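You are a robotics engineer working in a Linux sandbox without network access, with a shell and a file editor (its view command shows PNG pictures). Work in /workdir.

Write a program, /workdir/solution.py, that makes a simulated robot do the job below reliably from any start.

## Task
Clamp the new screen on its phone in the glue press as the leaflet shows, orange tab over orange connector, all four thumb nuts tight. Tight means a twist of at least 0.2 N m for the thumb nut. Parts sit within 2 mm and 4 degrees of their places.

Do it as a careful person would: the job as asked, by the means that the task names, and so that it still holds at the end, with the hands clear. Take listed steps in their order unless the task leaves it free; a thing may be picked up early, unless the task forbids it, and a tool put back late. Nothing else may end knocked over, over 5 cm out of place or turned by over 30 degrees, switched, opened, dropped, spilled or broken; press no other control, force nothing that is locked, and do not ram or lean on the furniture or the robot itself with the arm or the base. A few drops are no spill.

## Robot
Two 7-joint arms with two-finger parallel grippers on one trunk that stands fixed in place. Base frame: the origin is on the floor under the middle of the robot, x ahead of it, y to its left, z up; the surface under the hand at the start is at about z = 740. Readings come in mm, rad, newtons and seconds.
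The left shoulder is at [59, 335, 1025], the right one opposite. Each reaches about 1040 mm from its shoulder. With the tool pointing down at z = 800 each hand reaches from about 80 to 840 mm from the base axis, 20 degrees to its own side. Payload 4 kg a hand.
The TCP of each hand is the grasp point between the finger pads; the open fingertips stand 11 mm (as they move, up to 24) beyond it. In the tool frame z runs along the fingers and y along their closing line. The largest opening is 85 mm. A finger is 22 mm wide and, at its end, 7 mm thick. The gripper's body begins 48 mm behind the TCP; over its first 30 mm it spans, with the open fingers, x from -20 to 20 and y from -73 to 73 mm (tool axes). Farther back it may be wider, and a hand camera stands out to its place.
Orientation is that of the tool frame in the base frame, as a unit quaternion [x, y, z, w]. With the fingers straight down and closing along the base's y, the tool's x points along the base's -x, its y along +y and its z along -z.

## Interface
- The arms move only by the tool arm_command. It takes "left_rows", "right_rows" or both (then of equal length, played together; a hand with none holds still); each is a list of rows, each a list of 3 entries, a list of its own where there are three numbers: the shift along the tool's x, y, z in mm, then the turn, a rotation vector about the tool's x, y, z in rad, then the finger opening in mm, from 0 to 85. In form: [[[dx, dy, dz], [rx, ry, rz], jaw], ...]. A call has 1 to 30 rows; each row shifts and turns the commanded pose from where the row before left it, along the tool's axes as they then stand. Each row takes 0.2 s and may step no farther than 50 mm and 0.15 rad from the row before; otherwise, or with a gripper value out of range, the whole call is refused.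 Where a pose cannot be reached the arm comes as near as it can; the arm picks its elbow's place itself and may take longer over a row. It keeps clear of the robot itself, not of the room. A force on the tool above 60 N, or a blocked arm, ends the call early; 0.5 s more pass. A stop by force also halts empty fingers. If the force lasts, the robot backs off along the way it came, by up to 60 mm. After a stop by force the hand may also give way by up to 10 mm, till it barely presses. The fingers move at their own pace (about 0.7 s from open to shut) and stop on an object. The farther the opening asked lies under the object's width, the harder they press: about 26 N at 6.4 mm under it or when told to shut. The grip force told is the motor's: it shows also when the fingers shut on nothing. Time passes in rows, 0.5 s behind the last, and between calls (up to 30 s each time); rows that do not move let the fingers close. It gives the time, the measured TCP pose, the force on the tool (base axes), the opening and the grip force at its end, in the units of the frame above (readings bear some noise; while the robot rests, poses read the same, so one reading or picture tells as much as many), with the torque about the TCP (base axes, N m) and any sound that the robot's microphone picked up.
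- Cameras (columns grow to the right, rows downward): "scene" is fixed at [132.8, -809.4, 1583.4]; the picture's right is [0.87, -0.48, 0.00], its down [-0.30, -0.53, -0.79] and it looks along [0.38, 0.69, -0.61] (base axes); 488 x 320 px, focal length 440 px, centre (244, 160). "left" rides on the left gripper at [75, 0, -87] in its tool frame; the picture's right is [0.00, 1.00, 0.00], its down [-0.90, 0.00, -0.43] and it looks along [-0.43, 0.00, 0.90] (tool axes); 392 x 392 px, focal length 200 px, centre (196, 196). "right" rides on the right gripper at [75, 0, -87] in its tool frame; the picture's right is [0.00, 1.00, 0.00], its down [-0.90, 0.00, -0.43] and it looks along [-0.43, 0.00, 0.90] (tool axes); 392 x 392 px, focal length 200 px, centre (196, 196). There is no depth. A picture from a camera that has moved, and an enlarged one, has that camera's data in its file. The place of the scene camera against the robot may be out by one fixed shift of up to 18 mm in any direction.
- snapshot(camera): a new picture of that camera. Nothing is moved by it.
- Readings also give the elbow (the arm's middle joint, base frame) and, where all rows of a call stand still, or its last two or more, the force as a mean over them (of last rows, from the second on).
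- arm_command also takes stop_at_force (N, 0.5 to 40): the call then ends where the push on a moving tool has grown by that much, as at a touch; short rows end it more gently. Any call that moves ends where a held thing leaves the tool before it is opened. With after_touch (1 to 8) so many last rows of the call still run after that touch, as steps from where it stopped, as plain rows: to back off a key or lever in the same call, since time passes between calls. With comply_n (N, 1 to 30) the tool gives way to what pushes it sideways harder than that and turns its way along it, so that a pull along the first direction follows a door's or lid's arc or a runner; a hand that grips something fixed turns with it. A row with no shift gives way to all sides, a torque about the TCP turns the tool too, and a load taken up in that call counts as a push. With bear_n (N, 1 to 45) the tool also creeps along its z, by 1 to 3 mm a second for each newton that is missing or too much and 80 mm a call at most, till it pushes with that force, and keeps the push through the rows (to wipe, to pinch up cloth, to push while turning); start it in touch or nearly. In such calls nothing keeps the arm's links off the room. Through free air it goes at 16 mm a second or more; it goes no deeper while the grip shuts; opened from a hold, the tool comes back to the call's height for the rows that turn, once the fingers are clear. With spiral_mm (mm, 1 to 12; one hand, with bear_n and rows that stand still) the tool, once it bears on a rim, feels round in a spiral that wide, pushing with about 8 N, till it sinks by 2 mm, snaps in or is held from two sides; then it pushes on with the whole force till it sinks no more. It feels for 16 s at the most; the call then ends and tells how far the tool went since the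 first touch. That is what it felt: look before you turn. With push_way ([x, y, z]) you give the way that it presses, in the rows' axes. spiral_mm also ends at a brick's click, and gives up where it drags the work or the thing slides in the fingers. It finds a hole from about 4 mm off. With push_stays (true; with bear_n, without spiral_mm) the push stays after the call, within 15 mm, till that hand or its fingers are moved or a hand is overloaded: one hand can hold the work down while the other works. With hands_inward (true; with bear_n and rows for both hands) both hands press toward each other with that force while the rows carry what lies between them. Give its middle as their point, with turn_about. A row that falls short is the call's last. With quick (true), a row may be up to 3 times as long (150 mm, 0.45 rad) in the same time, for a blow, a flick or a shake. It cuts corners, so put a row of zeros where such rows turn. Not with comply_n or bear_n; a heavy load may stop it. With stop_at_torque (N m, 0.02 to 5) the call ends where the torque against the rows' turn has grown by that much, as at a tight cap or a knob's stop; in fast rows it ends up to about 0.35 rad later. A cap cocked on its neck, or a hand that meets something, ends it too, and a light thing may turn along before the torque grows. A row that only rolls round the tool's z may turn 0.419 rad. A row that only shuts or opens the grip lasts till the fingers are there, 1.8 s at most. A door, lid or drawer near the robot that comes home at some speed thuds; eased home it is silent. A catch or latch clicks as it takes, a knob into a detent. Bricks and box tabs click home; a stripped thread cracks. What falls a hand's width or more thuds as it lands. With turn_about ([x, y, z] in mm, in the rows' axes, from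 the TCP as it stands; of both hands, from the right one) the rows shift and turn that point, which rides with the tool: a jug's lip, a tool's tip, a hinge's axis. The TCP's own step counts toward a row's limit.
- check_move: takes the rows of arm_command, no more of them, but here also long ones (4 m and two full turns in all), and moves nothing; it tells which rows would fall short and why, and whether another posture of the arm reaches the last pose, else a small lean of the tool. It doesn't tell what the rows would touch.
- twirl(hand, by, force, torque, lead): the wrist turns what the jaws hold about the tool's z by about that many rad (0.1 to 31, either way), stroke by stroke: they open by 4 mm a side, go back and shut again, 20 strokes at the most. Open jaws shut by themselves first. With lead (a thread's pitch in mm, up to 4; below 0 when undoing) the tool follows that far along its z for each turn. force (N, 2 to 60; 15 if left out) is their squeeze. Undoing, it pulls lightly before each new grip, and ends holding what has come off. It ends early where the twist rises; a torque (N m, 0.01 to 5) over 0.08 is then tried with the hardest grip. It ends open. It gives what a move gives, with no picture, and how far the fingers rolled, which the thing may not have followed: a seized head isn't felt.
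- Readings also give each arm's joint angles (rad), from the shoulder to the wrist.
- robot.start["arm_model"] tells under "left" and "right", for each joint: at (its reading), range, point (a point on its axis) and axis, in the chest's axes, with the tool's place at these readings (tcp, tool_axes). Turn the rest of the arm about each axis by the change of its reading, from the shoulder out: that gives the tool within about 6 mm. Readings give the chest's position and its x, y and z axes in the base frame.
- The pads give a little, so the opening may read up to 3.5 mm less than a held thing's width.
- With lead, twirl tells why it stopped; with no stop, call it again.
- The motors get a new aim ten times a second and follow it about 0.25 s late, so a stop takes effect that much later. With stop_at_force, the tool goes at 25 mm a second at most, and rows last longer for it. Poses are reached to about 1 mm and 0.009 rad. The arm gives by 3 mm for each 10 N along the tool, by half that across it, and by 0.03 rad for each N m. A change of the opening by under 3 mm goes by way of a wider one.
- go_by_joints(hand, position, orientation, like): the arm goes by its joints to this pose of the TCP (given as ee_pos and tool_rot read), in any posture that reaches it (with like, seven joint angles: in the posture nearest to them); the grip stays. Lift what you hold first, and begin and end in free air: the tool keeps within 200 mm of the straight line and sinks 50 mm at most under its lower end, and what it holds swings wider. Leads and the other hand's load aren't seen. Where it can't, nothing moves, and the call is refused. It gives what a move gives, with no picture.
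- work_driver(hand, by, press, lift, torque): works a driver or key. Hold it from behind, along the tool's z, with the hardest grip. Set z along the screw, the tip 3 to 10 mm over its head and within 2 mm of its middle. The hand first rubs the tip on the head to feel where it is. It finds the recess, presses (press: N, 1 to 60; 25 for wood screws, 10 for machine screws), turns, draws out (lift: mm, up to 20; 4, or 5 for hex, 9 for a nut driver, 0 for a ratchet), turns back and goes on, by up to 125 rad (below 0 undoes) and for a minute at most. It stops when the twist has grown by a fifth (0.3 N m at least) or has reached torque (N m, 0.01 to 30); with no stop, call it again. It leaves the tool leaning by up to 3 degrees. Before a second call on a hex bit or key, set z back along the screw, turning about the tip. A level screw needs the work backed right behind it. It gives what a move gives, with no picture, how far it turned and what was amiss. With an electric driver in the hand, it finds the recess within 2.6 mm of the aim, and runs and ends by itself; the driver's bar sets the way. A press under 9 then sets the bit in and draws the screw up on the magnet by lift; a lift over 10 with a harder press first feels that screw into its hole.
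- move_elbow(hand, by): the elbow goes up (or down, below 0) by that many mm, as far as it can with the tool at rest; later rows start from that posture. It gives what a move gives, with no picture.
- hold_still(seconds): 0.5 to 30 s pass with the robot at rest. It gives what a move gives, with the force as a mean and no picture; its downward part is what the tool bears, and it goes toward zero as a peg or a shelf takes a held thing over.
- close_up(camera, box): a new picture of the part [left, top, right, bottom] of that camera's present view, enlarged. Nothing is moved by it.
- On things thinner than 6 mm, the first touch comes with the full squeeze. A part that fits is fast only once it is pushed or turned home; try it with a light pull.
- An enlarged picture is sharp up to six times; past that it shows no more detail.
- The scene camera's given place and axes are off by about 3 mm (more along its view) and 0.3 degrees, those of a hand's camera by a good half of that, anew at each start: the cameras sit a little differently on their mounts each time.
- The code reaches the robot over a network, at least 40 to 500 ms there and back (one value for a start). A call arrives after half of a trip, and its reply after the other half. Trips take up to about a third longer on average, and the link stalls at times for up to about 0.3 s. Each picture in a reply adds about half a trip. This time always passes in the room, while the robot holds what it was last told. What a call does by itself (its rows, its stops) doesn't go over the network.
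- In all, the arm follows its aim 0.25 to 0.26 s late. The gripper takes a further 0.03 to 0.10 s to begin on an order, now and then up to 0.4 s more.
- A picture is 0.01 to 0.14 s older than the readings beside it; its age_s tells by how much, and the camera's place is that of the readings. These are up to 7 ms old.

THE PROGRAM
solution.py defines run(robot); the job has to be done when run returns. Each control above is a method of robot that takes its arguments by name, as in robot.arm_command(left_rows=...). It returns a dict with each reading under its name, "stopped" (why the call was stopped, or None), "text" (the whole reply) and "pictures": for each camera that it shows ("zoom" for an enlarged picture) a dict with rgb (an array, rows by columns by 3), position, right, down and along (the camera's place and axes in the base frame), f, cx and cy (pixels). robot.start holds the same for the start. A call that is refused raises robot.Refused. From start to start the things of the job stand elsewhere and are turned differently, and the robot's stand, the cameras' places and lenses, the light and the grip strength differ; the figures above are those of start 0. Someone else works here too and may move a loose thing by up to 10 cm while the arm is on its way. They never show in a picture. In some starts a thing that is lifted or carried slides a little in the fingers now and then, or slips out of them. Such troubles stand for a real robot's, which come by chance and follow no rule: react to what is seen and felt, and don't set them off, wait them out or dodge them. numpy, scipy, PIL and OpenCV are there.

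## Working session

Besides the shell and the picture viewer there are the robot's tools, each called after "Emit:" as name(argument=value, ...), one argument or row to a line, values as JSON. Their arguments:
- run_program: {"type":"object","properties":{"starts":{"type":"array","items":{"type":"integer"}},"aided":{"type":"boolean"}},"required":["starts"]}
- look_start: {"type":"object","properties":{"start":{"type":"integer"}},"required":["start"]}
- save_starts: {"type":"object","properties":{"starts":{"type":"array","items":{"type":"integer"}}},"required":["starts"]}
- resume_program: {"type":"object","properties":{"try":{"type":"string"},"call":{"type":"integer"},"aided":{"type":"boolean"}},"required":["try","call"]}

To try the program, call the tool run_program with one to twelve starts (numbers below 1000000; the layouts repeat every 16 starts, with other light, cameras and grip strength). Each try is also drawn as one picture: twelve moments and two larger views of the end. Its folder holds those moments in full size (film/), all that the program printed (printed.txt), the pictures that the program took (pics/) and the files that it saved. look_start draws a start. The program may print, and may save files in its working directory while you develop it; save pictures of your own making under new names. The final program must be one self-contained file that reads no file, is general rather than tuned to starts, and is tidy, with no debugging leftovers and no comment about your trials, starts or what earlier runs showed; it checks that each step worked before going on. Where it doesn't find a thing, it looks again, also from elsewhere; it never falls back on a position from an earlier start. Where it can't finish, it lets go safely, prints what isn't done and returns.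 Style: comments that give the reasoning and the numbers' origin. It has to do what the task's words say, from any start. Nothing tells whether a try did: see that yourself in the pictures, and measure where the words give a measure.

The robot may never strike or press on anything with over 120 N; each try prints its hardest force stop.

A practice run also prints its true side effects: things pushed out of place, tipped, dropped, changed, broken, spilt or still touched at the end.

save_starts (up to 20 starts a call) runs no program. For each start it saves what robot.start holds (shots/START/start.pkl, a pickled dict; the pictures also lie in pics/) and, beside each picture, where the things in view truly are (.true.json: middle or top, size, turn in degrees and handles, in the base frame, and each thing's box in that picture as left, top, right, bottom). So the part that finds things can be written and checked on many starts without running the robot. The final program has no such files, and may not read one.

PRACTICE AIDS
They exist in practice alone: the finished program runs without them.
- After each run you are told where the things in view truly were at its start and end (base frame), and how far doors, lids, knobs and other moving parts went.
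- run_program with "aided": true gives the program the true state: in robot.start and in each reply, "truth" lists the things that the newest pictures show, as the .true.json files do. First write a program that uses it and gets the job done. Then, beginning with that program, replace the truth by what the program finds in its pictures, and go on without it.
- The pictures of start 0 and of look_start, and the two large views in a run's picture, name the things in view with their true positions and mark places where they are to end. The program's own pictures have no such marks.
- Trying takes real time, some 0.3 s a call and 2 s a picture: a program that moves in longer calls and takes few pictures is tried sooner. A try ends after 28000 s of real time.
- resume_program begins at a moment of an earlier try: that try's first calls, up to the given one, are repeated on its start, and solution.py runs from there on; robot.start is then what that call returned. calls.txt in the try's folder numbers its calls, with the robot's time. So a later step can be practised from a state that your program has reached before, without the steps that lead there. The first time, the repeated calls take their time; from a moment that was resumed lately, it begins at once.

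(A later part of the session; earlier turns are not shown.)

```bash
cd /workdir; cat dev/p5_job.py
```

```text
# ------------------------------------------------------------------------------------------------
# The job
# ------------------------------------------------------------------------------------------------

FIRM, LIGHT = 9.0, 3.5  # the opening asked lies this far under a part's width: 26 N and about 10 N
# Torques in N m. The task asks for 0.2; a mean of three readings is good to about 0.03. The fingers
# slip over a nut's corners at 0.35 to 0.55, depending on their strength.
SNUG, ENOUGH, TIGHT = 0.12, 0.25, 0.29
# Where to try next, along and across the press, when a part doesn't go in.
RETRIES = [(0, 0), (0, 0), (0.4, 0.4), (-0.4, -0.4), (0.4, -0.4), (-0.4, 0.4)]


class Job:
    def __init__(self, robot):
        self.robot = robot
        self.arms = self.left, self.right = Arm(robot, 'left'), Arm(robot, 'right')
        self.bench = Bench()
        self.active = None  # the arm that is out over the bench
        self.carrying = None  # the plan for the part in its fingers
        self.surveys = 0
        self.left.wall = wall_in([View(self.left.lens, self.left.camera, self.left.width)],
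                                 self.bench.table)

    # ---- Getting about -------------------------------------------------------------------------

    def park(self, arm):
        """Up and in, before the arm's own shoulder: clear of the other arm's ground."""
        spot = (390, 370, 1000) if arm is self.left else (350, -480, 1000)
        if apart(arm.pose, pose_of(spot)) > 30:
            roll = np.clip(arm.roll, 1.0, 5.3)
            self.travel(arm, tool_pose(spot, arm.bearing(spot) + roll))

    def use(self, arm):
        if self.active is not arm:
            self.park(self.right if arm is self.left else self.left)
            self.active = arm

    def travel(self, arm, goal, hang=60.0):
        """Goes to a pose, or straight above it, at a height where all that hangs so far under the
        TCP clears the things on the bench."""
        height = (self.bench.top if self.bench.press else 900) + hang
        if arm.pose[2, 3] < height - 3:
            arm.rise(height - arm.pose[2, 3])
        arm.move(raised(goal, max(height - goal[2, 3], 0)))
        if abs(arm.swivel()) > 0.7:  # an elbow that hangs far out would soon be low over the bench
            arm.raise_elbow()

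    # ---- Looking the bench over ----------------------------------------------------------------

    def survey(self):
        """Pictures of the whole bench from 390 mm above it. Each new survey is made from other
        places, so that what was hidden or lay in a glare shows."""
        forward, aside = [(0, 0), (45, -60), (-70, 40)][self.surveys % 3]
        self.surveys += 1
        stations = [(self.left, 335), (self.left, 40), (self.right, -255)]
        views = []
        for arm, y in stations[::-1] if self.active is self.right else stations:
            self.use(arm)
            arm.jaw = 60.0
            self.travel(arm, tool_pose((590 + forward, y + aside, 1040), 1.5 * np.pi))
            # The upper half of the picture is free of fingers and looks nearly straight down.
            views += [arm.close_up((left, 0, left + 220, 220)) for left in (0, 172)]
        self.left.wall = max(self.left.wall, wall_in(views, self.bench.table))
        return views

    def rivet_views(self, arm):
        """Close-ups of the press from three sides, at three heights."""
        self.use(arm)
        press, views = self.bench.press, []
        stands = [(1.2, 125, -25), (3.1, 110, 0), (5.0, 140, 25)]
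        for roll, height, aside in stands[::-1] if arm.roll > np.pi else stands:
            spot = press.pose[:3, 3] + height * UP
            tool = arm.within_reach(tool_pose(spot, arm.bearing(spot) + roll))
            self.travel(arm, nudged(tool, (-45, aside, 0, 0, 0, 0)))
            views.append(arm.look(press.corners(5)))
        return views

    def touch(self, arm, spot, heading):
        """The height of the surface at a spot, felt with shut fingers that start above it."""
        tool = fingertip_at(arm, spot, heading)
        if arm.feel(raised(tool, 5)):
            arm.rise(4)
        if not arm.touch_down(20):
            raise Trouble('the press is not where it was seen')
        return min(carry(arm.pose, body.reshape(-1, 3))[:, 2].min() for body in finger_bodies(0))

    def touch_press(self, arm):
        """The height of the press's base: a picture alone can't tell it from a shift of the
        camera along its view."""
        spot = self.bench.press.pose[:3, 3]
        heading = arm.bearing(spot) + arm.roll
        arm.jaw = 0.0
        self.travel(arm, fingertip_at(arm, spot, heading))
        return self.touch(arm, spot, heading)

    def calibrate(self):
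        """Finds how both cameras sit on their hands, and the press's exact place, from its rivets."""
        press = self.bench.press
        views = self.rivet_views(self.right) + self.rivet_views(self.left)
        height = self.touch_press(self.left)
        self.bench.table = height - BASE_HEIGHT
        guess = raised(press.pose, height - press.pose[2, 3])
        sightings = []
        for view in views:
            seen_at, _ = fit(PRESS, [view], guess, (3, 3, 3, 0.005, 0.005, 0.02), 5)
            sightings.append(sight(RIVET_EDGES, view, seen_at, 1.0))

        def misses(changes):
            for arm, change in zip(self.arms, changes[3:].reshape(2, 6)):
                arm.camera.mount = nudged(NOMINAL_MOUNT, change)
            press.pose = guess @ level_pose(changes[0], changes[1], 0, changes[2])
            return np.concatenate([sighting.misses(press.pose) for sighting in sightings])

        # The cameras are said to be off by some 2 mm and 0.2 degrees.
        spread = np.r_[5, 5, 0.03, np.tile([1.5, 1.5, 1.5, 0.004, 0.004, 0.004], 2)]
        left_over = misses(robust_solve(misses, spread, 0.25, np.zeros(15)))
        if (abs(left_over) < 0.5).sum() < 0.4 * len(views) * len(RIVET_EDGES.points):
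            raise Trouble('the rivets of the press are not seen well')

    def get_bearings(self):
        views = self.survey()
        self.bench.find_press(views)
        if not self.bench.press:
            raise Trouble('the press is not found')
        self.calibrate()
        self.bench.find_loose(views)

    def look_again(self):
        self.bench.loose = []
        self.bench.find_loose(self.survey())

    # ---- Picking up ----------------------------------------------------------------------------

    def pick(self, plan, goal):
        """Grips the plan's part after two looks at it. Returns the plan as it was carried out, or
        None if the first look shows that this hand can't bring it to the goal."""
        arm, part, bench = plan.arm, plan.part, self.bench
        kind = part.kind
        self.use(arm)
        arm.jaw = kind.grip + FINGER_ROOM
        self.travel(arm, part.pose @ plan.hold)
        views = [arm.look(part.corners(15))]
        part.pose, share = bench.locate(kind, views, part.pose, 8)
        if share < SEEN:
            raise Trouble(f'the {kind.name} is no longer where it was')
        plan = best_plan(bench, [arm], part, goal)
        if plan is None:
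            return None
        if np.linalg.norm(change_between(arm.pose, part.pose @ plan.hold)[3:]) > 0.05:
            self.travel(arm, part.pose @ plan.hold)

        if arm.feel(raised(part.pose @ plan.hold, kind.size[2] + 4)):
            raise Trouble(f'something is in the way to the {kind.name}')
        views.append(arm.look(part.corners(6)))
        before = part.pose
        part.pose, share = bench.locate(kind, views, before, 2.5)
        if fit(kind, views[-1:], part.pose, (0.3, 0.3, 0.3, 0.003, 0.003, 0.003), 1.5)[1] < SEEN:
            raise Trouble(f'the {kind.name} has been moved')
        grip = part.pose @ plan.hold
        if arm.feel(grip, step=3, force=4):
            if arm.pose[2, 3] > grip[2, 3] + 2.5:
                raise Trouble(f'a finger has met something beside the {kind.name}')
            grip = raised(grip, arm.pose[2, 3] - grip[2, 3] + 1)
        arm.settle(grip, [(0, 0, 0)], 0.5 if kind is SCREEN else 0.8)
        if kind is SCREEN:  # fingers that shut at full pace ride up over so thin an edge
            arm.set_jaw(kind.grip + 2)
            arm.set_jaw(kind.grip - LIGHT)
        arm.set_jaw(kind.grip - FIRM)
        self.check_grip(arm, kind)
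        plan.hold = inverse(part.pose) @ arm.pose
        self.carrying = plan
        return plan

    @staticmethod
    def check_grip(arm, kind):
        # The pads give, so the opening may read up to 3.5 mm less than the part's width.
        if not -4 < arm.width - kind.grip < 2:
            raise Trouble(f'the {kind.name} is not in the fingers')

    # ---- Putting in place ----------------------------------------------------------------------

    def measure_hold(self, plan, height=None):
        """Looks how the part sits in the fingers. Its height is given where it rests on something."""
        arm, kind = plan.arm, plan.part.kind
        self.check_grip(arm, kind)
        view = arm.look(Part(kind, arm.pose @ inverse(plan.hold)).corners(5))
        guess = view.tool @ inverse(plan.hold)
        # The pads fix it across them; it can slide along them and tip about the closing line.
        spread = np.array([2, 2, 1.5, 0.02, 0.02, 0.03] if kind.round or kind is PLATE else
                          [3, 0.7, 1.5, 0.005, 0.05, 0.01])
        if height is not None:
            guess, spread[2] = raised(guess, height - guess[2, 3]), 0.1
        pose, share = fit(kind, [view], guess, spread, 4)
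        if share < SEEN:
            raise Trouble(f'the {kind.name} has slipped in the fingers')
        plan.hold = inverse(pose) @ view.tool

    def height_over_goal(self, plan):
        return (plan.arm.pose @ inverse(plan.hold))[2, 3] - plan.goal[2, 3]

    def line_up(self, plan, height, offset=(0, 0), tolerance=0.5):
        """Brings the held part to a height over its goal."""
        arm, kind = plan.arm, plan.part.kind
        tool = raised(plan.goal @ level_pose(*offset), height) @ plan.hold
        if arm.feel(tool):
            self.check_grip(arm, kind)
        ends = [(0, 0, 0)] if kind.round else [(-50, 0, 0), (50, 0, 0)]
        arm.settle(tool, carry(inverse(plan.hold), ends), tolerance)

    def bring_over(self, plan, entry):
        """Carries the part to just over the height at which it meets its guides. It is measured
        in the fingers after the way there, and again after the way down."""
        arm, kind = plan.arm, plan.part.kind
        self.travel(arm, plan.goal @ plan.hold, hang=plan.hold[2, 3] + 14)
        self.measure_hold(plan)
        if arm.feel(raised(plan.goal, entry + 3) @ plan.hold):
            self.check_grip(arm, kind)
            raise Trouble(f'the {kind.name} has met something on its way down')
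        self.measure_hold(plan)

    def lower(self, plan, entry):
        """Lowers the part until it rests at its goal; lifts it and tries again if it sits up."""
        arm, kind = plan.arm, plan.part.kind
        for offset in RETRIES:
            self.line_up(plan, entry + 1.2, offset)
            if not arm.touch_down(3.7):
                # It is in its guides now, where it may rub a little.
                arm.feel(raised(arm.aim, -self.height_over_goal(plan) - 3), step=1.5, force=6)
            self.check_grip(arm, kind)
            height = self.height_over_goal(plan)
            # A buffer that catches halfway down its stud slides home as soon as it is let go.
            if height < (entry - 5 if kind is BUFFER else 1.5):
                return
            arm.feel(raised(arm.aim, max(entry + 2 - height, 1)))
            self.measure_hold(plan)
        raise Trouble(f'the {kind.name} does not go into its place')

    def let_go(self, plan):
        arm, kind = plan.arm, plan.part.kind
        plan.part.pose = arm.pose @ inverse(plan.hold)
        arm.set_jaw(kind.grip + FINGER_ROOM - 2)
        self.carrying = None
        arm.rise(kind.size[2] + 8)

    def misplacement(self, plan):
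        """Looks at a part that has been let go; returns the shift and turn from its goal."""
        part, kind = plan.part, plan.part.kind
        view = plan.arm.look(Part(kind, plan.goal).corners(6))
        # The phone's rim confuses the screen's edges too much to tell its height.
        spread = (2, 2, 0.1, 1e-3, 1e-3, 0.03) if kind is SCREEN else (2, 2, 0.7, 0.01, 0.01, 0.03)
        pose, share = fit(kind, [view], plan.goal, spread, 3)
        if share < SEEN:
            raise Trouble(f'the {kind.name} is not seen in its place')
        part.pose = pose
        return change_between(plan.goal, pose)

    def lies_right(self, plan):
        """Stricter than the task's 2 mm and 4 degrees, as pictures err by some tenths of a mm."""
        off = self.misplacement(plan)
        return np.hypot(*off[:2]) < 1.7 and abs(off[2]) < 1.5 and np.linalg.norm(off[3:]) < 0.03

    def pull_nearer(self, part):
        arm = min(self.arms, key=lambda arm: apart(part.pose, pose_of(arm.shoulder)))
        pull = None if part.kind.round or part.kind is PLATE else best_pull(self.bench, arm, part)
        if pull is None:
            raise Trouble(f'the {part.kind.name} cannot be gripped where it lies')
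        first, way = pull
        self.use(arm)
        arm.jaw = 0.0
        self.travel(arm, first)
        if arm.feel(first):
            raise Trouble(f'there is no room behind the {part.kind.name}')
        if arm.feel(shifted(first, way * (1 + 6 / np.linalg.norm(way))), step=3):
            raise Trouble(f'the {part.kind.name} does not slide')
        arm.move(shifted(arm.aim, -3 * way / np.linalg.norm(way)))
        part.pose = shifted(part.pose, way)

    def set_aside(self, part):
        """Moves a part towards a clear place from which either hand can take it."""
        spot = self.bench.free_spot(part.kind)
        plan = best_plan(self.bench, self.arms, part, spot)
        if plan is None:
            return self.pull_nearer(part)
        plan = self.pick(plan, spot)
        if plan:
            self.bring_over(plan, 0)
            self.lower(plan, 0)
            self.let_go(plan)
            self.misplacement(plan)

    def take(self, kind, goal):
        """Grips the loose part of this kind that is easiest to bring to the goal."""
        for _ in range(6):
            parts = [part for part in self.bench.loose if part.kind is kind]
            parts = [part for part in parts if apart(part.pose, goal) < 20] or parts  # one in the way
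            if not parts:
                raise Trouble(f'no {kind.name} is found')
            plans = [best_plan(self.bench, self.arms, part, goal) for part in parts]
            if not any(plans):
                self.set_aside(parts[0])
            elif self.pick(min(filter(None, plans), key=lambda plan: plan.cost), goal):
                return self.carrying
        raise Trouble(f'the {kind.name} cannot be brought to its place')

    def put(self, kind, goal, entry):
        """Puts a part at a goal, where it meets its guides at the height entry above it."""
        for _ in range(3):
            plan = self.take(kind, goal)
            self.bring_over(plan, entry)
            self.lower(plan, entry)
            self.let_go(plan)
            if self.lies_right(plan):
                return self.bench.place(plan.part)
        raise Trouble(f'the {kind.name} does not lie right')

    def put_screen(self):
        """The fingertips stop on the phone's rim, so the screen drops the last 2 mm. It has half
        a millimetre to spare on each side; if it stays on the rim, it is coaxed in, or set anew."""
        for _ in range(3):
            plan = self.take(SCREEN, self.on_layer(PHONE, SCREEN_LEVEL))
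            self.look_at_phone(plan)
            plan.goal = self.on_layer(PHONE, SCREEN_LEVEL)
            self.bring_over(plan, 14)  # there its edges are still seen apart from the phone's
            plan.arm.feel(raised(plan.goal, 4) @ plan.hold)
            plan.arm.touch_down(8)
            self.check_grip(plan.arm, SCREEN)
            self.line_up(plan, self.height_over_goal(plan) + 0.4, tolerance=0.22)
            self.let_go(plan)
            for depth in (0.2, 0.6, 1.0, None):
                if self.lies_right(plan) and self.seated(plan):
                    plan.part.pose = plan.goal
                    return self.bench.place(plan.part)
                if depth is None or not self.coax_screen(plan, depth):
                    break
        raise Trouble('the screen does not drop into the phone')

    def look_at_phone(self, plan):
        """The phone has some play in the mould, and may have shifted since it was last seen."""
        arm, phone = plan.arm, self.layer(PHONE)
        beside = level_pose(-70 * np.sign(plan.hold[0, 0])) @ plan.hold
        self.travel(arm, plan.goal @ beside, hang=plan.hold[2, 3] + 14)
        view = arm.look(phone.corners())
        view.hide(Part(SCREEN, view.tool @ inverse(plan.hold)).corners(3))
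        pose, share = fit(PHONE, [view], phone.pose, AT_REST, 3)
        # This look is from farther off than the first, so it counts only if it differs clearly.
        if share > SEEN and abs(Part(PHONE, pose).corners() - phone.corners()).max() > 0.35:
            phone.pose = pose

    def seated(self, plan):
        """Feels at two opposite corners whether an edge of the screen rides on the phone's rim,
        which is 1.3 mm high."""
        arm, top = plan.arm, raised(plan.goal, SCREEN.size[2])
        arm.set_jaw(0)
        for corner in ((36, 12, 0), (-36, -12, 0)):
            height = self.touch(arm, carry(top, corner), heading_of(plan.goal @ plan.hold))
            arm.rise(5)
            if height > top[2, 3] + 0.7:
                return False
        return True

    def coax_screen(self, plan, depth):
        """Pushes the screen's sides in turn to so far inside their places. The shut fingertips
        are held just higher than a seated screen, so they meet only an edge that rides on the rim.
        Tells whether the screen lies near enough for that."""
        arm, heading = plan.arm, heading_of(plan.goal @ plan.hold)
        astray = abs(plan.part.corners() - Part(SCREEN, plan.goal).corners())[:, :2].max()
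        if astray > 5:
            return False
        arm.set_jaw(0)
        # The long sides are pushed near their middles, as the studs stand beside their ends.
        pushes = [((x, 0), (0, y)) for y in (1, -1) for x in (18, -18)]
        for start, outward in pushes + [((0, 0), (x, 0)) for x in (1, -1)]:
            touching = np.add(np.divide(SCREEN.size[:2], 2), (FINGER_HALF_WIDTH, FINGER_THICKNESS))
            spots = [(*(start + outward * (touching + gap)), SCREEN.size[2] + 0.1)
                     for gap in (astray + 2.5, -depth)]
            outside, inside = [fingertip_at(arm, spot, heading) for spot in carry(plan.goal, spots)]
            if not arm.feel(raised(outside, 7)) and not arm.feel(outside, step=2, force=3):
                arm.settle(outside, [(0, 0, 0)], 0.3)
                arm.feel(inside, step=1.5, force=3)
            arm.rise(7)
        arm.jaw = SCREEN.grip + FINGER_ROOM
        arm.move(raised(plan.goal @ plan.hold, 14))
        return True

    def clear_round_press(self, plate):
        """Sets aside the small parts that would be hard to get at once the plate is on."""
        for part in [part for part in self.bench.loose if part.kind.round]:
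            if plate.beside(part.pose[:3, 3])[0] < 45:
                spot = self.bench.free_spot(part.kind)
                now, later = [best_plan(self.bench, self.arms, part, spot, obstacles=more)
                              for more in ([], [plate])]
                if now and (later is None or later.cost > now.cost + 1):
                    self.set_aside(part)

    # ---- The nuts ------------------------------------------------------------------------------

    def start_nut(self, stud):
        """Sets a nut on a stud and turns it until it has taken the thread."""
        goal = self.bench.on_press(STUD_HEIGHT, stud)
        plan = self.take(NUT, goal)
        arm = plan.arm
        self.bring_over(plan, 2)
        for offset in RETRIES:
            # The stud's tip centres the nut, so it is lined up while it is still clear of that.
            self.line_up(plan, 3.5, offset)
            arm.touch_down(self.height_over_goal(plan) + 3)
            self.check_grip(arm, NUT)
            turn = arm.turning(goal, min(arm.free_turn(goal), 2.5), ROW_TURN)
            arm.play([np.zeros(6)] * 2 + turn, bear_n=4, push_way=list(-arm.pose[2, :3]))
            if self.holds_fast(arm):
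                break
            arm.rise(5 - self.height_over_goal(plan))
            self.measure_hold(plan)
        else:
            raise Trouble('a thumb nut does not take the thread')
        arm.set_jaw(NUT.grip + FINGER_ROOM)
        self.carrying = None
        plan.part.pose = goal
        self.bench.place(plan.part)

    def holds_fast(self, arm):
        """A nut that is on the thread stays down under a light pull."""
        height = arm.pose[2, 3]
        arm.feel(raised(arm.aim, 5), step=1, force=7)
        self.check_grip(arm, NUT)
        return arm.pose[2, 3] < height + 1.8

    def turning_grip(self, nut):
        """The arm, lean and range of rolls that give the longest strokes about a nut's axis."""
        choices = []
        for arm, lean in product(self.arms, (0, WORKING_LEAN)):
            height = tip_reach(NUT.grip) * np.cos(lean) + FINGER_HALF_WIDTH * np.sin(lean)
            hold = tool_pose((0, 0, height), 0, (0, lean, 0))
            rolls = [roll for roll in np.linspace(LEAST_ROLL + 0.01, MOST_ROLL - 0.01, 53)
                     if awkwardness(arm, rolled(arm, nut.pose, hold, roll) @ hold) < 1]
            if rolls:
                merit = np.ptp(rolls) + 0.05 * (arm is self.active) - 0.1 * lean
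                choices.append((merit, arm, hold, max(rolls), np.ptp(rolls)))
        if not choices:
            raise Trouble('a stud is out of reach')
        return max(choices, key=lambda choice: choice[0])[1:]

    def work_nut(self, nut, stroke, longest, total):
        """Turns a nut in strokes of at most the longest angle, until stroke(arm, sweep) says that
        it is done or the total angle is used up. Tells which."""
        arm, hold, first, sweep = self.turning_grip(nut)
        if sweep > longest:
            first, sweep = first - (sweep - longest) / 2, longest
        self.use(arm)
        arm.jaw = NUT.grip + FINGER_ROOM
        self.travel(arm, rolled(arm, nut.pose, hold, first) @ hold)
        if arm.feel(rolled(arm, nut.pose, hold, first) @ hold):
            raise Trouble('the fingers do not get round a thumb nut')
        lowest = self.bench.on_press(NUT_LEVEL)[2, 3]
        for _ in range(int(total / sweep) + 1):
            if first - arm.roll > 0.1:
                arm.play(arm.turning(nut.pose, arm.roll - first, ROW_ROLL))
            arm.settle(rolled(arm, nut.pose, hold, first) @ hold, [(0, 0, 0)], 0.5)
            done = stroke(arm, sweep)
            sunk = PITCH * (first - arm.roll) / (2 * np.pi)
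            nut.pose = raised(nut.pose, max(-sunk, lowest - nut.pose[2, 3]))
            arm.set_jaw(NUT.grip + FINGER_ROOM)
            if done:
                return True
        return False

    def run_down(self, nut):
        """Spins a nut down until it is snug, and looks whether it has got to its buffer."""
        def stroke(arm, sweep):
            arm.set_jaw(NUT.grip - 6)
            self.check_grip(arm, NUT)
            return arm.play(arm.turning(nut.pose, sweep, ROW_ROLL), stop_at_torque=SNUG)

        seat = raised(nut.pose, self.bench.on_press(NUT_LEVEL)[2, 3] - nut.pose[2, 3])
        for _ in range(4):
            # The thread above a buffer is some 7 turns long.
            if not self.work_nut(nut, stroke, 2 * np.pi, total=9 * 2 * np.pi):
                raise Trouble('a thumb nut turns without getting snug')
            self.active.rise(NUT.size[2] + 6)
            view = self.active.look(nut.corners(8))
            pose, share = fit(NUT, [view], nut.pose, (0.3, 0.3, 4, 1e-3, 1e-3, 0), 3)
            if share > SEEN and pose[2, 3] < seat[2, 3] + 2.5:
                nut.pose = seat
                return
        raise Trouble('a thumb nut does not get down to its buffer')

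    def tighten(self, nut):
        """Turns a snug nut on in small steps, reading the torque at rest after each. It grows by
        about 0.04 N m a step."""
        def stroke(arm, sweep):
            arm.set_jaw(0)  # the hardest grip
            self.check_grip(arm, NUT)
            readings = []
            for row in arm.turning(nut.pose, sweep, 0.07):
                arm.play([row])
                readings.append(arm.torque[2])
                if len(readings) >= 3:
                    twists.append(np.mean(readings[-3:]))
                    if twists[-1] >= TIGHT and min(readings[-2:]) > ENOUGH:
                        return True
            return False

        twists = [0.0]
        # Weak fingers may slip short of TIGHT; then ENOUGH has to have been read again and again.
        if not self.work_nut(nut, stroke, 1.5, total=4) and sorted(twists)[-6] < ENOUGH:
            self.run_down(nut)
            raise Trouble('a thumb nut is not tight')

    # ---- The whole -----------------------------------------------------------------------------

    def layer(self, kind):
        return next(part for part in self.bench.placed if part.kind is kind)

    def on_layer(self, kind, level):
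        """The place for a layer, aimed at the one below it as that was seen to lie."""
        below, press = self.layer(kind).pose, self.bench.press.pose
        turn = np.pi * (below[:2, 0] @ press[:2, 0] < 0)  # the mould may lie either way round
        return level_pose(*below[:2, 3], press[2, 3] + level, yaw_of(below) + turn)

    def steps(self):
        """The leaflet's steps, as (what is done, how)."""
        on_press = self.bench.on_press
        yield 'look the bench over', self.get_bearings
        yield 'put the mould into the press', lambda: self.put(MOULD, on_press(0), GUIDE_HEIGHT)
        yield 'put the phone into the mould', lambda: self.put(
            PHONE, self.on_layer(MOULD, PHONE_LEVEL), MOULD.size[2] - MOULD_FLOOR)
        yield 'lay the screen on the phone', self.put_screen
        yield 'lay the pad on the screen', lambda: self.put(
            PAD, self.on_layer(SCREEN, PAD_LEVEL), 0)
        yield 'make room round the press', lambda: self.clear_round_press(
            Part(PLATE, on_press(PLATE_LEVEL)))
        yield 'put the plate on the studs', lambda: self.put(
            PLATE, on_press(PLATE_LEVEL), STUD_HEIGHT - PLATE_LEVEL)
        # The studs farthest from the right arm come first, while there is a choice of parts.
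        studs = sorted(STUDS, key=lambda stud: (-stud[1], stud[0]))
        for stud in studs:
            yield 'put the buffers on the studs', lambda stud=stud: self.put(
                BUFFER, on_press(BUFFER_LEVEL, stud), STUD_HEIGHT - BUFFER_LEVEL)
        for stud in studs:
            yield 'set the nuts on the studs', lambda stud=stud: self.start_nut(stud)
        # Crosswise and in rounds, so that the plate presses evenly. The last round makes sure
        # that no nut has been eased by the tightening of the others.
        for name, action in (('run the nuts down', self.run_down), ('tighten the nuts', self.tighten),
                             ('check the nuts', self.tighten)):
            for stud in STUDS:
                yield name, lambda action=action, stud=stud: action(self.nut_on(stud))

    def nut_on(self, stud):
        return min((part for part in self.bench.placed if part.kind is NUT),
                   key=lambda nut: apart(nut.pose, self.bench.on_press(0, stud)))

    def free_hand(self):
        """Sets down on the bench what the hand still holds, and opens it."""
        arm, plan, self.carrying = self.active, self.carrying, None
        if plan and arm.width > arm.jaw + 3:
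            spot = self.bench.free_spot(plan.part.kind)
            tool = rolled(arm, spot, plan.hold, np.pi) @ plan.hold
            self.travel(arm, tool)
            arm.feel(raised(tool, -5), step=3, force=4)
        if arm:
            arm.set_jaw(arm.width + FINGER_ROOM - 2)

    def attempt(self, name, step):
        """Does a step, looking the bench over anew after each mishap. Tells whether it is done."""
        for failures in range(6):
            try:
                if failures:
                    self.free_hand()
                    if self.bench.room is not None and (self.bench.loose or self.bench.missing()):
                        self.look_again()
                step()
                return True
            except (Trouble, self.robot.Refused) as trouble:
                print(f'{name}: {trouble}')
        return False

    def withdraw(self):
        self.free_hand()
        for arm in self.arms:
            self.park(arm)


def run(robot):
    job = Job(robot)
    steps = list(job.steps())
    while steps and job.attempt(*steps[0]):
        steps.pop(0)
    try:
        job.withdraw()
    except (Trouble, robot.Refused) as trouble:
        print(f'The hands may not be clear: {trouble}')
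    if steps:
        print('Not done: ' + '; '.join(dict.fromkeys(name for name, _ in steps)))
    else:
        print('The screen is clamped on its phone, with all four thumb nuts tight.')
```

```bash
cd /workdir; cat dev/p2_vision.py dev/p3_arm.py
```

```text
# ------------------------------------------------------------------------------------------------
# Pictures
# ------------------------------------------------------------------------------------------------

def likeness(colour, rgb):
    """How much pixels look like a colour, about 0 to 1. The pixels are scaled so that the bench's
    blue channel is 1. Shares of the channel sum are used, as they hardly depend on the light:
    blue less red is about 0.33 on the bench and the press, 0.2 on the clear plate and 0 on grey."""
    red, green, blue = np.moveaxis(rgb / (rgb.sum(-1, keepdims=True) + 0.05), -1, 0)
    if colour == 'green':
        return ramp(green - np.maximum(red, blue), 0.04, 0.14)
    if colour == 'red':
        return ramp(red - np.maximum(green, blue), 0.18, 0.30)
    if colour == 'yellow':
        return ramp(np.minimum(red, green) - blue, 0.08, 0.20)
    if colour == 'pale':  # only the step from one side of an edge to the other has a meaning
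        return (0.4 - (blue - red)) / 0.08
    if colour == 'shaded':  # likewise
        return -np.log(rgb.max(-1) + 0.02) / 0.3
    bluish = ramp(blue - red, 0.10, 0.24)
    if colour == 'blue':
        return bluish
    if colour == 'metal':
        return (1 - bluish) * ramp(rgb.min(-1), 0.15, 0.3)
    grey = (1 - 0.9 * bluish) * ramp(np.ptp(rgb, axis=-1), 0.3, 0.15)
    return grey * ramp(rgb.max(-1), 0.7, 0.35)


def stated_tool(picture):
    """The tool's pose as a picture's data give it; its axes are finer than the readings'."""
    axes = np.stack([picture['right'], picture['down'], picture['along']], 1)
    stated = pose_of(picture['position'], Rotation.from_matrix(axes).as_matrix())
    return stated @ inverse(NOMINAL_MOUNT)


class Camera:
    """A hand camera's calibration."""

    def __init__(self, picture, tool):
        self.mount = NOMINAL_MOUNT
        self.shifts = []
        self.note(picture, tool)
        rgb = picture['rgb'].astype(float)
        bench = rgb[(rgb[..., 2] > 1.6 * rgb[..., 0]) & (rgb[..., 2] > 60)]
        self.level = np.median(bench[:, 2]) if len(bench) else 200.0

    def note(self, picture, tool):
        """The place that a picture states and the TCP's reading differ by a fixed shift of about
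        1 mm. Its median over all pictures so far is taken as the bias."""
        self.shifts.append(stated_tool(picture)[:3, 3] - tool[:3, 3])
        self.bias = np.median(self.shifts, axis=0)


class View:
    """A picture of a hand camera, with what is needed to measure in it."""

    def __init__(self, picture, camera, opening):
        self.camera, self.opening = camera, opening
        self.rgb = picture['rgb'].astype(np.float32) / np.float32(camera.level)
        self.focus = picture['f']
        self.centre = np.array([picture['cx'], picture['cy']]) - 0.5  # pixel middles are at +0.5
        self.stated_tool = stated_tool(picture)
        self.hidden = np.zeros(self.rgb.shape[:2], np.uint8)
        for body in finger_bodies(opening) + [PALM]:
            self.hide(carry(self.tool, body.reshape(-1, 3)))

    @property
    def tool(self):
        return shifted(self.stated_tool, -self.camera.bias)

    @property
    def pose(self):
        return self.tool @ self.camera.mount

    def project(self, points):
        local = carry(inverse(self.pose), points)
        return local[..., :2] / np.maximum(local[..., 2:], 1) * self.focus + self.centre

    def hide(self, points):
        """Leaves out what lies behind the convex body with these corners."""
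        hull = cv2.convexHull(np.clip(self.project(points), -2e4, 2e4).round().astype(np.int32))
        cv2.fillConvexPoly(self.hidden, hull, 1)
        cv2.polylines(self.hidden, [hull], True, 1, 1 + int(self.focus / 150))

    def shows(self, pixels):
        at = [pixels[..., 1], pixels[..., 0]]
        return map_coordinates(self.hidden, at, order=0, mode='constant', cval=1) == 0

    def colours(self, pixels):
        at = [pixels[..., 1], pixels[..., 0]]
        return np.stack([map_coordinates(self.rgb[..., c], at, order=1, mode='nearest')
                         for c in range(3)], -1)


# ------------------------------------------------------------------------------------------------
# Coarse search: the bench as seen from straight above
# ------------------------------------------------------------------------------------------------

MAP_CORNER = np.array([230.0, -480.0])  # with MAP_SIZE: all that the hands reach on the bench
MAP_SIZE = (760, 1120)                  # one cell a millimetre


def look_up(grid, points):
    """The values of a map at base-frame points."""
    rows = np.clip(points[..., 0] - MAP_CORNER[0] + 0.5, 0, MAP_SIZE[0] - 1).astype(np.int32)
    columns = np.clip(points[..., 1] - MAP_CORNER[1] + 0.5, 0, MAP_SIZE[1] - 1).astype(np.int32)
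    return grid[rows, columns]


def map_points(z):
    """The base-frame point of each map cell, on the plane at height z."""
    return np.dstack([np.moveaxis(np.indices(MAP_SIZE), 0, -1) + MAP_CORNER, np.full(MAP_SIZE, z)])


def top_view(views, z):
    """The views laid on the plane at height z; each cell comes from the view most straight over
    it. Cells that no view shows are black, like the floor."""
    rgb = np.zeros(MAP_SIZE + (3,), np.float32)
    best = np.full(MAP_SIZE, np.inf, np.float32)
    rows, columns = np.indices(MAP_SIZE, np.float32, sparse=True)
    on_plane = np.array([[0, 1, MAP_CORNER[0]], [1, 0, MAP_CORNER[1]], [0, 0, z], [0, 0, 1]])
    for view in views:
        lens = np.diag([view.focus, view.focus, 1.0])
        lens[:2, 2] = view.centre
        warp = (lens @ inverse(view.pose)[:3] @ on_plane, MAP_SIZE[::-1])
        hidden = cv2.warpPerspective(view.hidden, *warp, borderValue=1,
                                     flags=cv2.WARP_INVERSE_MAP | cv2.INTER_NEAREST)
        colours = cv2.warpPerspective(view.rgb, *warp, borderMode=cv2.BORDER_REPLICATE,
                                      flags=cv2.WARP_INVERSE_MAP | cv2.INTER_LINEAR)
        x, y = view.pose[:2, 3] - MAP_CORNER
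        offset = np.hypot(rows - x, columns - y)
        better = (hidden == 0) & (offset < best)
        rgb[better], best[better] = colours[better], offset[better]
    return cv2.GaussianBlur(rgb, (0, 0), 0.8)


def wall_in(views, z):
    """The y of the wall on the left: where the blue bench ends. Where the views end sooner, so does
    the answer, which errs on the safe side."""
    blue = likeness('blue', top_view(views, z)) > 0.5
    ends = [row.nonzero()[0].max() for row in blue if row.sum() > 100]
    return MAP_CORNER[1] + np.percentile(ends, 70) if ends else -np.inf


def small_patches(patches, largest):
    """Drops the patches of more than so many square millimetres."""
    _, labels, stats, _ = cv2.connectedComponentsWithStats((patches > 0.4).astype(np.uint8))
    return patches * (stats[labels, cv2.CC_STAT_AREA] < largest)


def search(kind, views, z):
    """Places where a part of this kind may lie on a surface at height z, as (score, pose), the
    best first. The score is the share of its edges that show the right change of colour."""
    rgb = top_view(views, z + kind.size[2] * 0.6)
    colour, spot = kind.spot
    maps = {c: likeness(c, rgb) for c in {colour} | {edges.colour for edges in kind.edges}}
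    patches = maps[colour]
    if kind is PRESS:  # a rivet has 50 square mm; the board and the leaflet are grey too
        patches = small_patches(patches, 200)
    elif colour == 'dark':  # the screen has 5500; the floor is dark too
        patches = small_patches(patches, 9000)
    if kind.round:  # a ring's middle is its hole
        patches = cv2.blur(patches, (11, 11))
    step = 2 if kind.round or kind is PRESS else 5 if kind is BOARD else 3
    starts = np.argwhere(patches[::step, ::step] > 0.4) * step + MAP_CORNER
    if len(starts) == 0:
        return []
    span = 3.0 if kind in (PRESS, PHONE, SCREEN) else 4.5  # from an edge to the pixels compared
    found = []
    for yaw in np.arange(0, kind.period or 1e-3, np.radians(2 if kind is PRESS else 3)):
        turn = rotation(yaw * UP)[:2, :2]
        middles = (starts - turn @ spot).astype(np.float32)
        steps = []
        for edges in kind.edges:
            thin = slice(None, None, 1 + len(edges.points) // 50)
            points, normals = edges.points[thin] @ turn.T, edges.normals[thin] @ turn.T
            inner, outer = [look_up(maps[edges.colour], middles[:, None] + (points + d * normals))
                            for d in (-span, span)]
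            steps.append(np.clip(inner - outer, 0, 1))
        scores = np.hstack(steps).mean(1)
        found += [(scores[i], *middles[i], yaw) for i in np.flatnonzero(scores > 0.35)]
    found = np.array(sorted(found, reverse=True)).reshape(-1, 4)
    places = []
    while len(found) and len(places) < 16:
        score, x, y, yaw = found[0]
        near = np.linalg.norm(found[:, 1:3] - (x, y), axis=1) < 0.8 * kind.size[1]
        # The score has a flat top, so its middle is a better guess than its highest point.
        turns = wrapped(found[:, 3] - yaw, kind.period or 1)
        top = near & (found[:, 0] > score - 0.04) & (abs(turns) < 0.2)
        places.append((score, level_pose(*found[top, 1:3].mean(0), z, yaw + turns[top].mean())))
        found = found[~near]
    return places


# ------------------------------------------------------------------------------------------------
# Fine measurement: fitting a part's edges to close-ups
# ------------------------------------------------------------------------------------------------

@dataclass
class Sighting:
    """Edge points of a part and the pixels at which one view shows them."""
    view: View
    points: np.ndarray   # in the part's frame
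    pixels: np.ndarray
    normals: np.ndarray  # across the edge, in the picture
    scale: np.ndarray    # mm a pixel
    expected: int        # how many points ought to show

    def misses(self, pose):
        """How far, in mm, the edges of a part at this pose lie from those seen."""
        offsets = self.view.project(carry(pose, self.points)) - self.pixels
        return (offsets * self.normals).sum(1) * self.scale


def sight(edges, view, pose, reach):
    """Looks for the edges within reach (mm) of where a part at this pose would have them."""
    eye = carry(inverse(pose), view.pose[:3, 3])
    # Of a wall's corners, the one that the camera sees farthest out makes the outline.
    out, height = np.array(edges.section, float).T
    eye_out = ((eye[:2] - edges.points) * edges.normals).sum(1)
    corner = np.argmax((out - eye_out[:, None]) / (eye[2] - height), axis=1)
    points = np.c_[edges.points + out[corner, None] * edges.normals, height[corner]]
    outward = np.c_[edges.normals, np.zeros(len(points))]
    pixels = view.project(carry(pose, points))
    along = view.project(carry(pose, points + 0.1 * np.cross(UP, outward))) - pixels
    along /= np.linalg.norm(along, axis=1, keepdims=True) + 1e-9
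    across = np.stack([along[:, 1], -along[:, 0]], 1)
    away = view.project(carry(pose, points + 0.1 * outward)) - pixels
    across *= np.sign((away * across).sum(1))[:, None]
    scale = np.linalg.norm(points - eye, axis=1) / view.focus

    # Colour profiles across the edge in half pixels, each the mean of five lines.
    span = max(reach / np.median(scale), 2.0)
    steps = np.arange(-int(2 * span) - 6, int(2 * span) + 7) / 2
    lines = pixels[:, None] + steps[:, None] * across[:, None]
    profile = np.mean([view.colours(lines + d * along[:, None]) for d in (-2, -1, 0, 1, 2)], axis=0)
    clear = view.shows(lines)
    slope = np.linalg.norm(gaussian_filter1d(profile, 1.6, axis=1, order=1), axis=2)
    like = likeness(edges.colour, profile)
    drop = np.clip(np.roll(like, 5, 1) - np.roll(like, -5, 1), 0, 1)
    before, after = np.roll(slope, 1, 1), np.roll(slope, -1, 1)
    usable = ((slope >= before) & (slope > after) & (drop > 0.2) & (slope > 0.006)
              & (abs(steps) <= span) & np.roll(clear, 5, 1) & np.roll(clear, -5, 1))
    merit = usable * np.sqrt(slope) * drop * np.exp(-0.5 * (steps / span) ** 2)
    best = (np.arange(len(points)), merit.argmax(1))
    seen = merit[best] > 0
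    bend = np.maximum(2 * slope[best] - before[best] - after[best], 1e-9)
    peak = steps[best[1]] + 0.25 * (after[best] - before[best]) / bend  # top of the parabola
    due = clear[:, len(steps) // 2 - 5] & clear[:, len(steps) // 2 + 5]
    return Sighting(view, points[seen], (pixels + peak[:, None] * across)[seen], across[seen],
                    scale[seen], int((seen | due).sum()))


def robust_solve(misses, spread, tolerance, start):
    """The small changes that make misses(changes) least. spread is how large each is expected to
    be; misses well over the tolerance hardly count. Neighbouring edge points share their errors,
    so each counts as if it were good to twice the tolerance."""
    x, unit = start / spread, np.eye(len(spread))
    for widen in (4, 2, 1, 1, 1):  # Gauss-Newton steps, with ever less patience for outliers
        now = misses(x * spread)
        slopes = np.stack([(misses((x + 1e-3 * step) * spread) - now) / 1e-3 for step in unit])
        weighted = slopes / (1 + (now / (widen * tolerance)) ** 2) / (2 * tolerance) ** 2
        x = x - np.linalg.solve(weighted @ slopes.T + unit, weighted @ now + x)
    return x * spread


def fit(kind, views, guess, spread, reach=7.0):
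    """Refines a part's pose; spread is the guess's doubt along and about the part's own axes.
    Returns the pose and the share of the visible edges that lie within 0.5 mm or a pixel of it."""
    pose, share = guess, 0.0
    spread = np.array(spread, float)
    if kind.round:
        spread[5] = 1e-6
    for reach in (reach, 0.6 * reach, min(reach, 2.5), 1.2, 0.9):
        sightings = [sight(edges, view, pose, reach) for view in views for edges in kind.edges]
        if sum(len(s.points) for s in sightings) < 12:
            return guess, 0.0

        def misses(change):
            return np.concatenate([s.misses(nudged(guess, change)) for s in sightings])

        change = robust_solve(misses, spread, max(0.12, reach / 8), change_between(guess, pose))
        pose = nudged(guess, change)
        close = abs(misses(change)) < np.concatenate([np.maximum(s.scale, 0.5) for s in sightings])
        share = close.sum() / sum(s.expected for s in sightings)
    return pose, share


# ------------------------------------------------------------------------------------------------
# The arms
# ------------------------------------------------------------------------------------------------

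class Trouble(Exception):
    """A step has gone wrong; the bench has to be looked over before it is tried again."""


# From the arm model: the links from shoulder to elbow, to wrist and to TCP.
UPPER_ARM, FOREARM, WRIST = 420.8, 314.4, 309.5
REACH = UPPER_ARM + FOREARM - 4  # the elbow is never quite straight
# How far to stay from the wall. The links reach about 60 mm beyond the elbow, 50 beyond the wrist.
ELBOW_ROOM, WRIST_ROOM, HAND_ROOM = 85.0, 62.0, 12.0
# The roll is the tool's heading as seen from its shoulder: at pi the camera is on the far side.
# The last joint ends just short of 0 and 2 pi, and near its ends the elbow swings out.
LEAST_ROLL, MOST_ROLL = 0.55, 5.75
GIVE = 0.3  # mm a newton, along the tool
ROW_SHIFT, ROW_TURN, ROW_ROLL, CALL_ROWS = 45.0, 0.145, 0.41, 30  # inside the interface's limits


def tool_pose(position, heading, lean=(0, 0, 0)):
    """The tool pointing down, turned to a heading and then tipped by the rotation vector lean."""
    return pose_of(position, rotation(lean) @ rotation(heading * UP) @ TOOL_DOWN)


def lean_of(tool):
    axis = np.cross(-UP, tool[:3, 2])
    sine = np.linalg.norm(axis)
    return axis * np.arctan2(sine, -tool[2, 2]) / max(sine, 1e-9)


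def heading_of(tool):
    return yaw_of(rotation(-lean_of(tool)) @ tool[:3, :3] @ TOOL_DOWN)


def wrist_of(tool):
    return tool[:3, 3] - WRIST * tool[:3, 2]


class Arm:
    def __init__(self, robot, name):
        self.robot, self.name = robot, name
        self.side = 1 if name == 'left' else -1
        self.shoulder = np.array([60.0, 330.0 * self.side, 1025.0])
        self.read(robot.start)
        self.aim = self.pose
        self.jaw = min(self.width, 85.0)  # the opening asked for
        self.lens = robot.start['pictures'][name]
        self.camera = Camera(self.lens, self.pose)
        self.wall = np.inf  # its y

    def read(self, reply):
        def reading(key):
            return np.array(reply[f'{self.name}_{key}'], float)

        self.pose = pose_of(reading('ee_pos'), Rotation.from_quat(reading('tool_rot')).as_matrix())
        self.width = float(reading('grip_width'))
        self.force, self.torque = reading('contact_force'), reading('wrist_torque')
        self.elbow = reading('elbow')
        # The last joint tells the roll roughly, but without doubt about whole turns.
        rough = np.pi - self.side * reading('joint angles')[6]
        self.roll = rough + wrapped(self.roll_at(self.pose) - rough)

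    def bearing(self, position):
        return np.arctan2(position[1] - self.shoulder[1], position[0] - self.shoulder[0])

    def roll_at(self, tool):
        return (heading_of(tool) - self.bearing(tool[:3, 3])) % (2 * np.pi)

    def stretch(self, tool):
        """The distance from shoulder to wrist."""
        return np.linalg.norm(wrist_of(tool) - self.shoulder)

    def within_reach(self, tool):
        """The pose, tipped about the TCP towards the shoulder as far as the arm's length asks."""
        if self.stretch(tool) <= REACH:
            return tool
        home, back = self.shoulder - tool[:3, 3], -tool[:3, 2]
        distance = np.linalg.norm(home)
        allowed = (distance ** 2 + WRIST ** 2 - REACH ** 2) / (2 * distance * WRIST)
        excess = np.arccos(back @ home / distance) - np.arccos(min(allowed, 1))
        axis = np.cross(back, home)
        return pose_of(tool[:3, 3], rotation(axis / np.linalg.norm(axis) * excess) @ tool[:3, :3])

    def past_bounds(self, tool):
        """By how much hand or wrist would be too near the wall."""
        return max(carry(tool, HAND_CORNERS)[:, 1].max() + HAND_ROOM,
                   wrist_of(tool)[1] + WRIST_ROOM) - self.wall

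    def allowed(self, tool):
        """The nearest pose that is within reach and keeps off the wall."""
        tool = self.within_reach(tool)
        return shifted(tool, (0, -max(self.past_bounds(tool), 0), 0))

    def elbow_circle(self, tool):
        """The circle on which the elbow can swing: its middle, and its spokes upward and leftward."""
        line = wrist_of(tool) - self.shoulder
        length = np.linalg.norm(line)
        along = (UPPER_ARM ** 2 - FOREARM ** 2 + length ** 2) / (2 * length)
        left = np.cross(UP, line)
        left *= np.sqrt(max(UPPER_ARM ** 2 - along ** 2, 1)) / np.linalg.norm(left)
        return self.shoulder + along * line / length, np.cross(line / length, left), left

    def swivel(self):
        """The angle by which the elbow has swung to the left from the top of its circle."""
        middle, up, left = self.elbow_circle(self.pose)
        return np.arctan2((self.elbow - middle) @ left, (self.elbow - middle) @ up)

    def raise_elbow(self):
        sag = (1 - np.cos(self.swivel())) * self.elbow_circle(self.pose)[1][2]
        self.read(self.robot.move_elbow(hand=self.name, by=float(sag + 15)))

    def rows_clear_of_wall(self, changes):
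        """How many of the rows may run before the elbow could get too near the wall. A clockwise
        roll of the tool swings it left by a quarter of that angle, by half in fast rows."""
        tool, swivel = self.aim, self.swivel()
        limit = max(self.wall - ELBOW_ROOM, self.elbow[1] + 5)
        for count, change in enumerate(changes):
            tool = nudged(tool, change)
            swivel += max(change[5], 0) * (0.5 if change[5] > ROW_TURN else 0.27)
            middle, up, left = self.elbow_circle(tool)
            if middle[1] + np.cos(swivel) * up[1] + np.sin(min(swivel, np.pi / 2)) * left[1] > limit:
                return count
        return len(changes)

    def play(self, changes, **options):
        """Runs rows of six numbers each. Returns why they were stopped, or None."""
        while len(changes):
            if self.rows_clear_of_wall(changes[:3]) < len(changes[:3]) and self.swivel() > 0.1:
                self.raise_elbow()
            count = max(self.rows_clear_of_wall(changes[:CALL_ROWS]), 1)
            part, changes = changes[:count], changes[count:]
            options[f'{self.name}_rows'] = [[c[:3].tolist(), c[3:].tolist(), self.jaw] for c in part]
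            reply = self.robot.arm_command(**options)
            self.read(reply)
            self.follow_aim(part, reply['stopped'])
            if 'bear_n' in options:  # the commanded pose has crept along
                self.aim = raised(self.aim, self.pose[2, 3] - self.aim[2, 3] - self.force[2] * GIVE)
            if reply['stopped']:
                return reply['stopped']
        return None

    def follow_aim(self, changes, stopped):
        """Rows move the commanded pose, which no reading tells. The tool comes to rest about
        0.4 mm from it, anew after each move, so a running mean of that error estimates it."""
        def distance(aim):
            return np.linalg.norm(change_between(aim, self.pose) * (1, 1, 1, 100, 100, 100))

        way = []
        for change in changes:
            way += [nudged(self.aim, share * change) for share in np.linspace(0, 1, 21)]
            self.aim = way[-1]
        if stopped:  # it then lies on the rows' line, as far along as the tool got
            self.aim = min(way, key=distance)
        if distance(self.aim) > 4:
            self.aim = self.pose
        elif np.any(changes) and not stopped and np.linalg.norm(self.force) < 3:
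            self.aim = nudged(self.aim, change_between(self.aim, self.pose) / 4)

    def way_to(self, goal, step):
        """Rows along the straight line to a pose, rolling the way that the last joint allows."""
        start, end = self.aim[:3, 3], goal[:3, 3]
        roll = self.roll + wrapped(self.roll_at(self.aim) - self.roll)
        headings = self.bearing(start) + roll, self.bearing(end) + self.roll_at(goal)
        count = int(np.linalg.norm(end - start) / step) + 1
        while True:
            stages = zip(*[np.linspace(a, b, count + 1)[1:] for a, b in (
                (start, end), headings, (lean_of(self.aim), lean_of(goal)))])
            poses = [self.aim] + [self.allowed(tool_pose(*stage)) for stage in stages]
            changes = np.array([change_between(a, b) for a, b in zip(poses, poses[1:])])
            turn = max(np.linalg.norm(changes[:, 3:], axis=1).max(), np.ptp(headings) / count)
            if turn <= ROW_TURN and np.linalg.norm(changes[:, :3], axis=1).max() <= ROW_SHIFT:
                return changes
            count = max(count + 1, int(count * turn / ROW_TURN))

    def move(self, goal):
        """Goes through free air."""
        stopped = self.play(self.way_to(goal, ROW_SHIFT))
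        if stopped:
            raise Trouble(f'the {self.name} arm was {stopped}')
        if np.linalg.norm(self.pose[:3, 3] - self.allowed(goal)[:3, 3]) > 12:
            raise Trouble(f'the {self.name} arm has fallen short')

    def feel(self, goal, step=5.0, force=6.0):
        """Goes until it touches something, and tells whether it did. A stop comes 0.25 s late and
        the arm gives by 1 mm for 3 N, so each mm of the step adds some 4 N to the touch."""
        return self.play(self.way_to(goal, step), stop_at_force=force) is not None

    def rise(self, height):
        self.move(raised(self.aim, height))

    def touch_down(self, depth, force=3.0):
        """Sinks slowly by so much at most, and tells whether it touched something."""
        return self.feel(raised(self.aim, -depth), step=1, force=force)

    def settle(self, goal, points, tolerance):
        """Goes to the goal again and again, until it comes to rest with the points (in the tool's
        frame) within the tolerance of where the goal has them; heights count less. The joints
        stop in steps, so each time the tool leans a hair differently, which brings other steps."""
        for attempt in range(24):
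            off = (carry(self.pose, points) - carry(goal, points)) * (1, 1, 0.4)
            if np.linalg.norm(off, axis=1).max() < tolerance * (1 + attempt / 24):
                return
            lean = 0.003 * np.array([np.cos(2.4 * attempt), np.sin(2.4 * attempt), 0])
            self.feel(nudged(goal, (0, 0, 0, *lean)), force=3)

    def turning(self, axis, angle, step):
        """Rows that turn the tool clockwise, as seen from above, about a pose's vertical."""
        upright = np.linalg.norm(lean_of(self.pose)) < 0.02
        count = int(abs(angle) / min(step, ROW_ROLL if upright else ROW_TURN)) + 1
        if upright and apart(self.pose, axis) < 1:  # a pure roll may be faster than other rows
            return [np.array([0, 0, 0, 0, 0, angle / count])] * count
        count = max(count, int(abs(angle) / ROW_TURN) + 1)
        pivot = pose_of(axis[:3, 3])
        turned = pivot @ level_pose(yaw=-angle / count) @ inverse(pivot) @ self.aim
        return [change_between(self.aim, turned)] * count

    def free_turn(self, axis):
        """How far the tool can turn clockwise about a pose's vertical."""
        pivot = pose_of(axis[:3, 3])
        for angle in np.arange(0, self.roll - LEAST_ROLL, 0.05):
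            if self.stretch(pivot @ level_pose(yaw=-angle) @ inverse(pivot) @ self.pose) > REACH:
                return angle
        return self.roll - LEAST_ROLL

    def set_jaw(self, opening):
        self.jaw = float(np.clip(opening, 0, 85))
        self.play([np.zeros(6)])

    def look(self, points):
        """A close-up that takes in these points."""
        local = carry(inverse(self.pose @ self.camera.mount), points)
        pixels = local[:, :2] / np.maximum(local[:, 2:], 1) * self.lens['f']
        pixels += self.lens['cx'], self.lens['cy']
        whole = len(self.lens['rgb'])
        size = np.clip(np.ptp(pixels, axis=0).max(), whole / 6, whole)  # sharp up to six times
        corner = np.clip((pixels.min(0) + pixels.max(0) - size) / 2, 0, whole - size)
        return self.close_up([*corner, *(corner + size)])

    def close_up(self, box):
        reply = self.robot.close_up(camera=self.name, box=[float(v) for v in box])
        picture = reply['pictures']['zoom']
        self.camera.note(picture, self.pose)
        return View(picture, self.camera, self.width)
```

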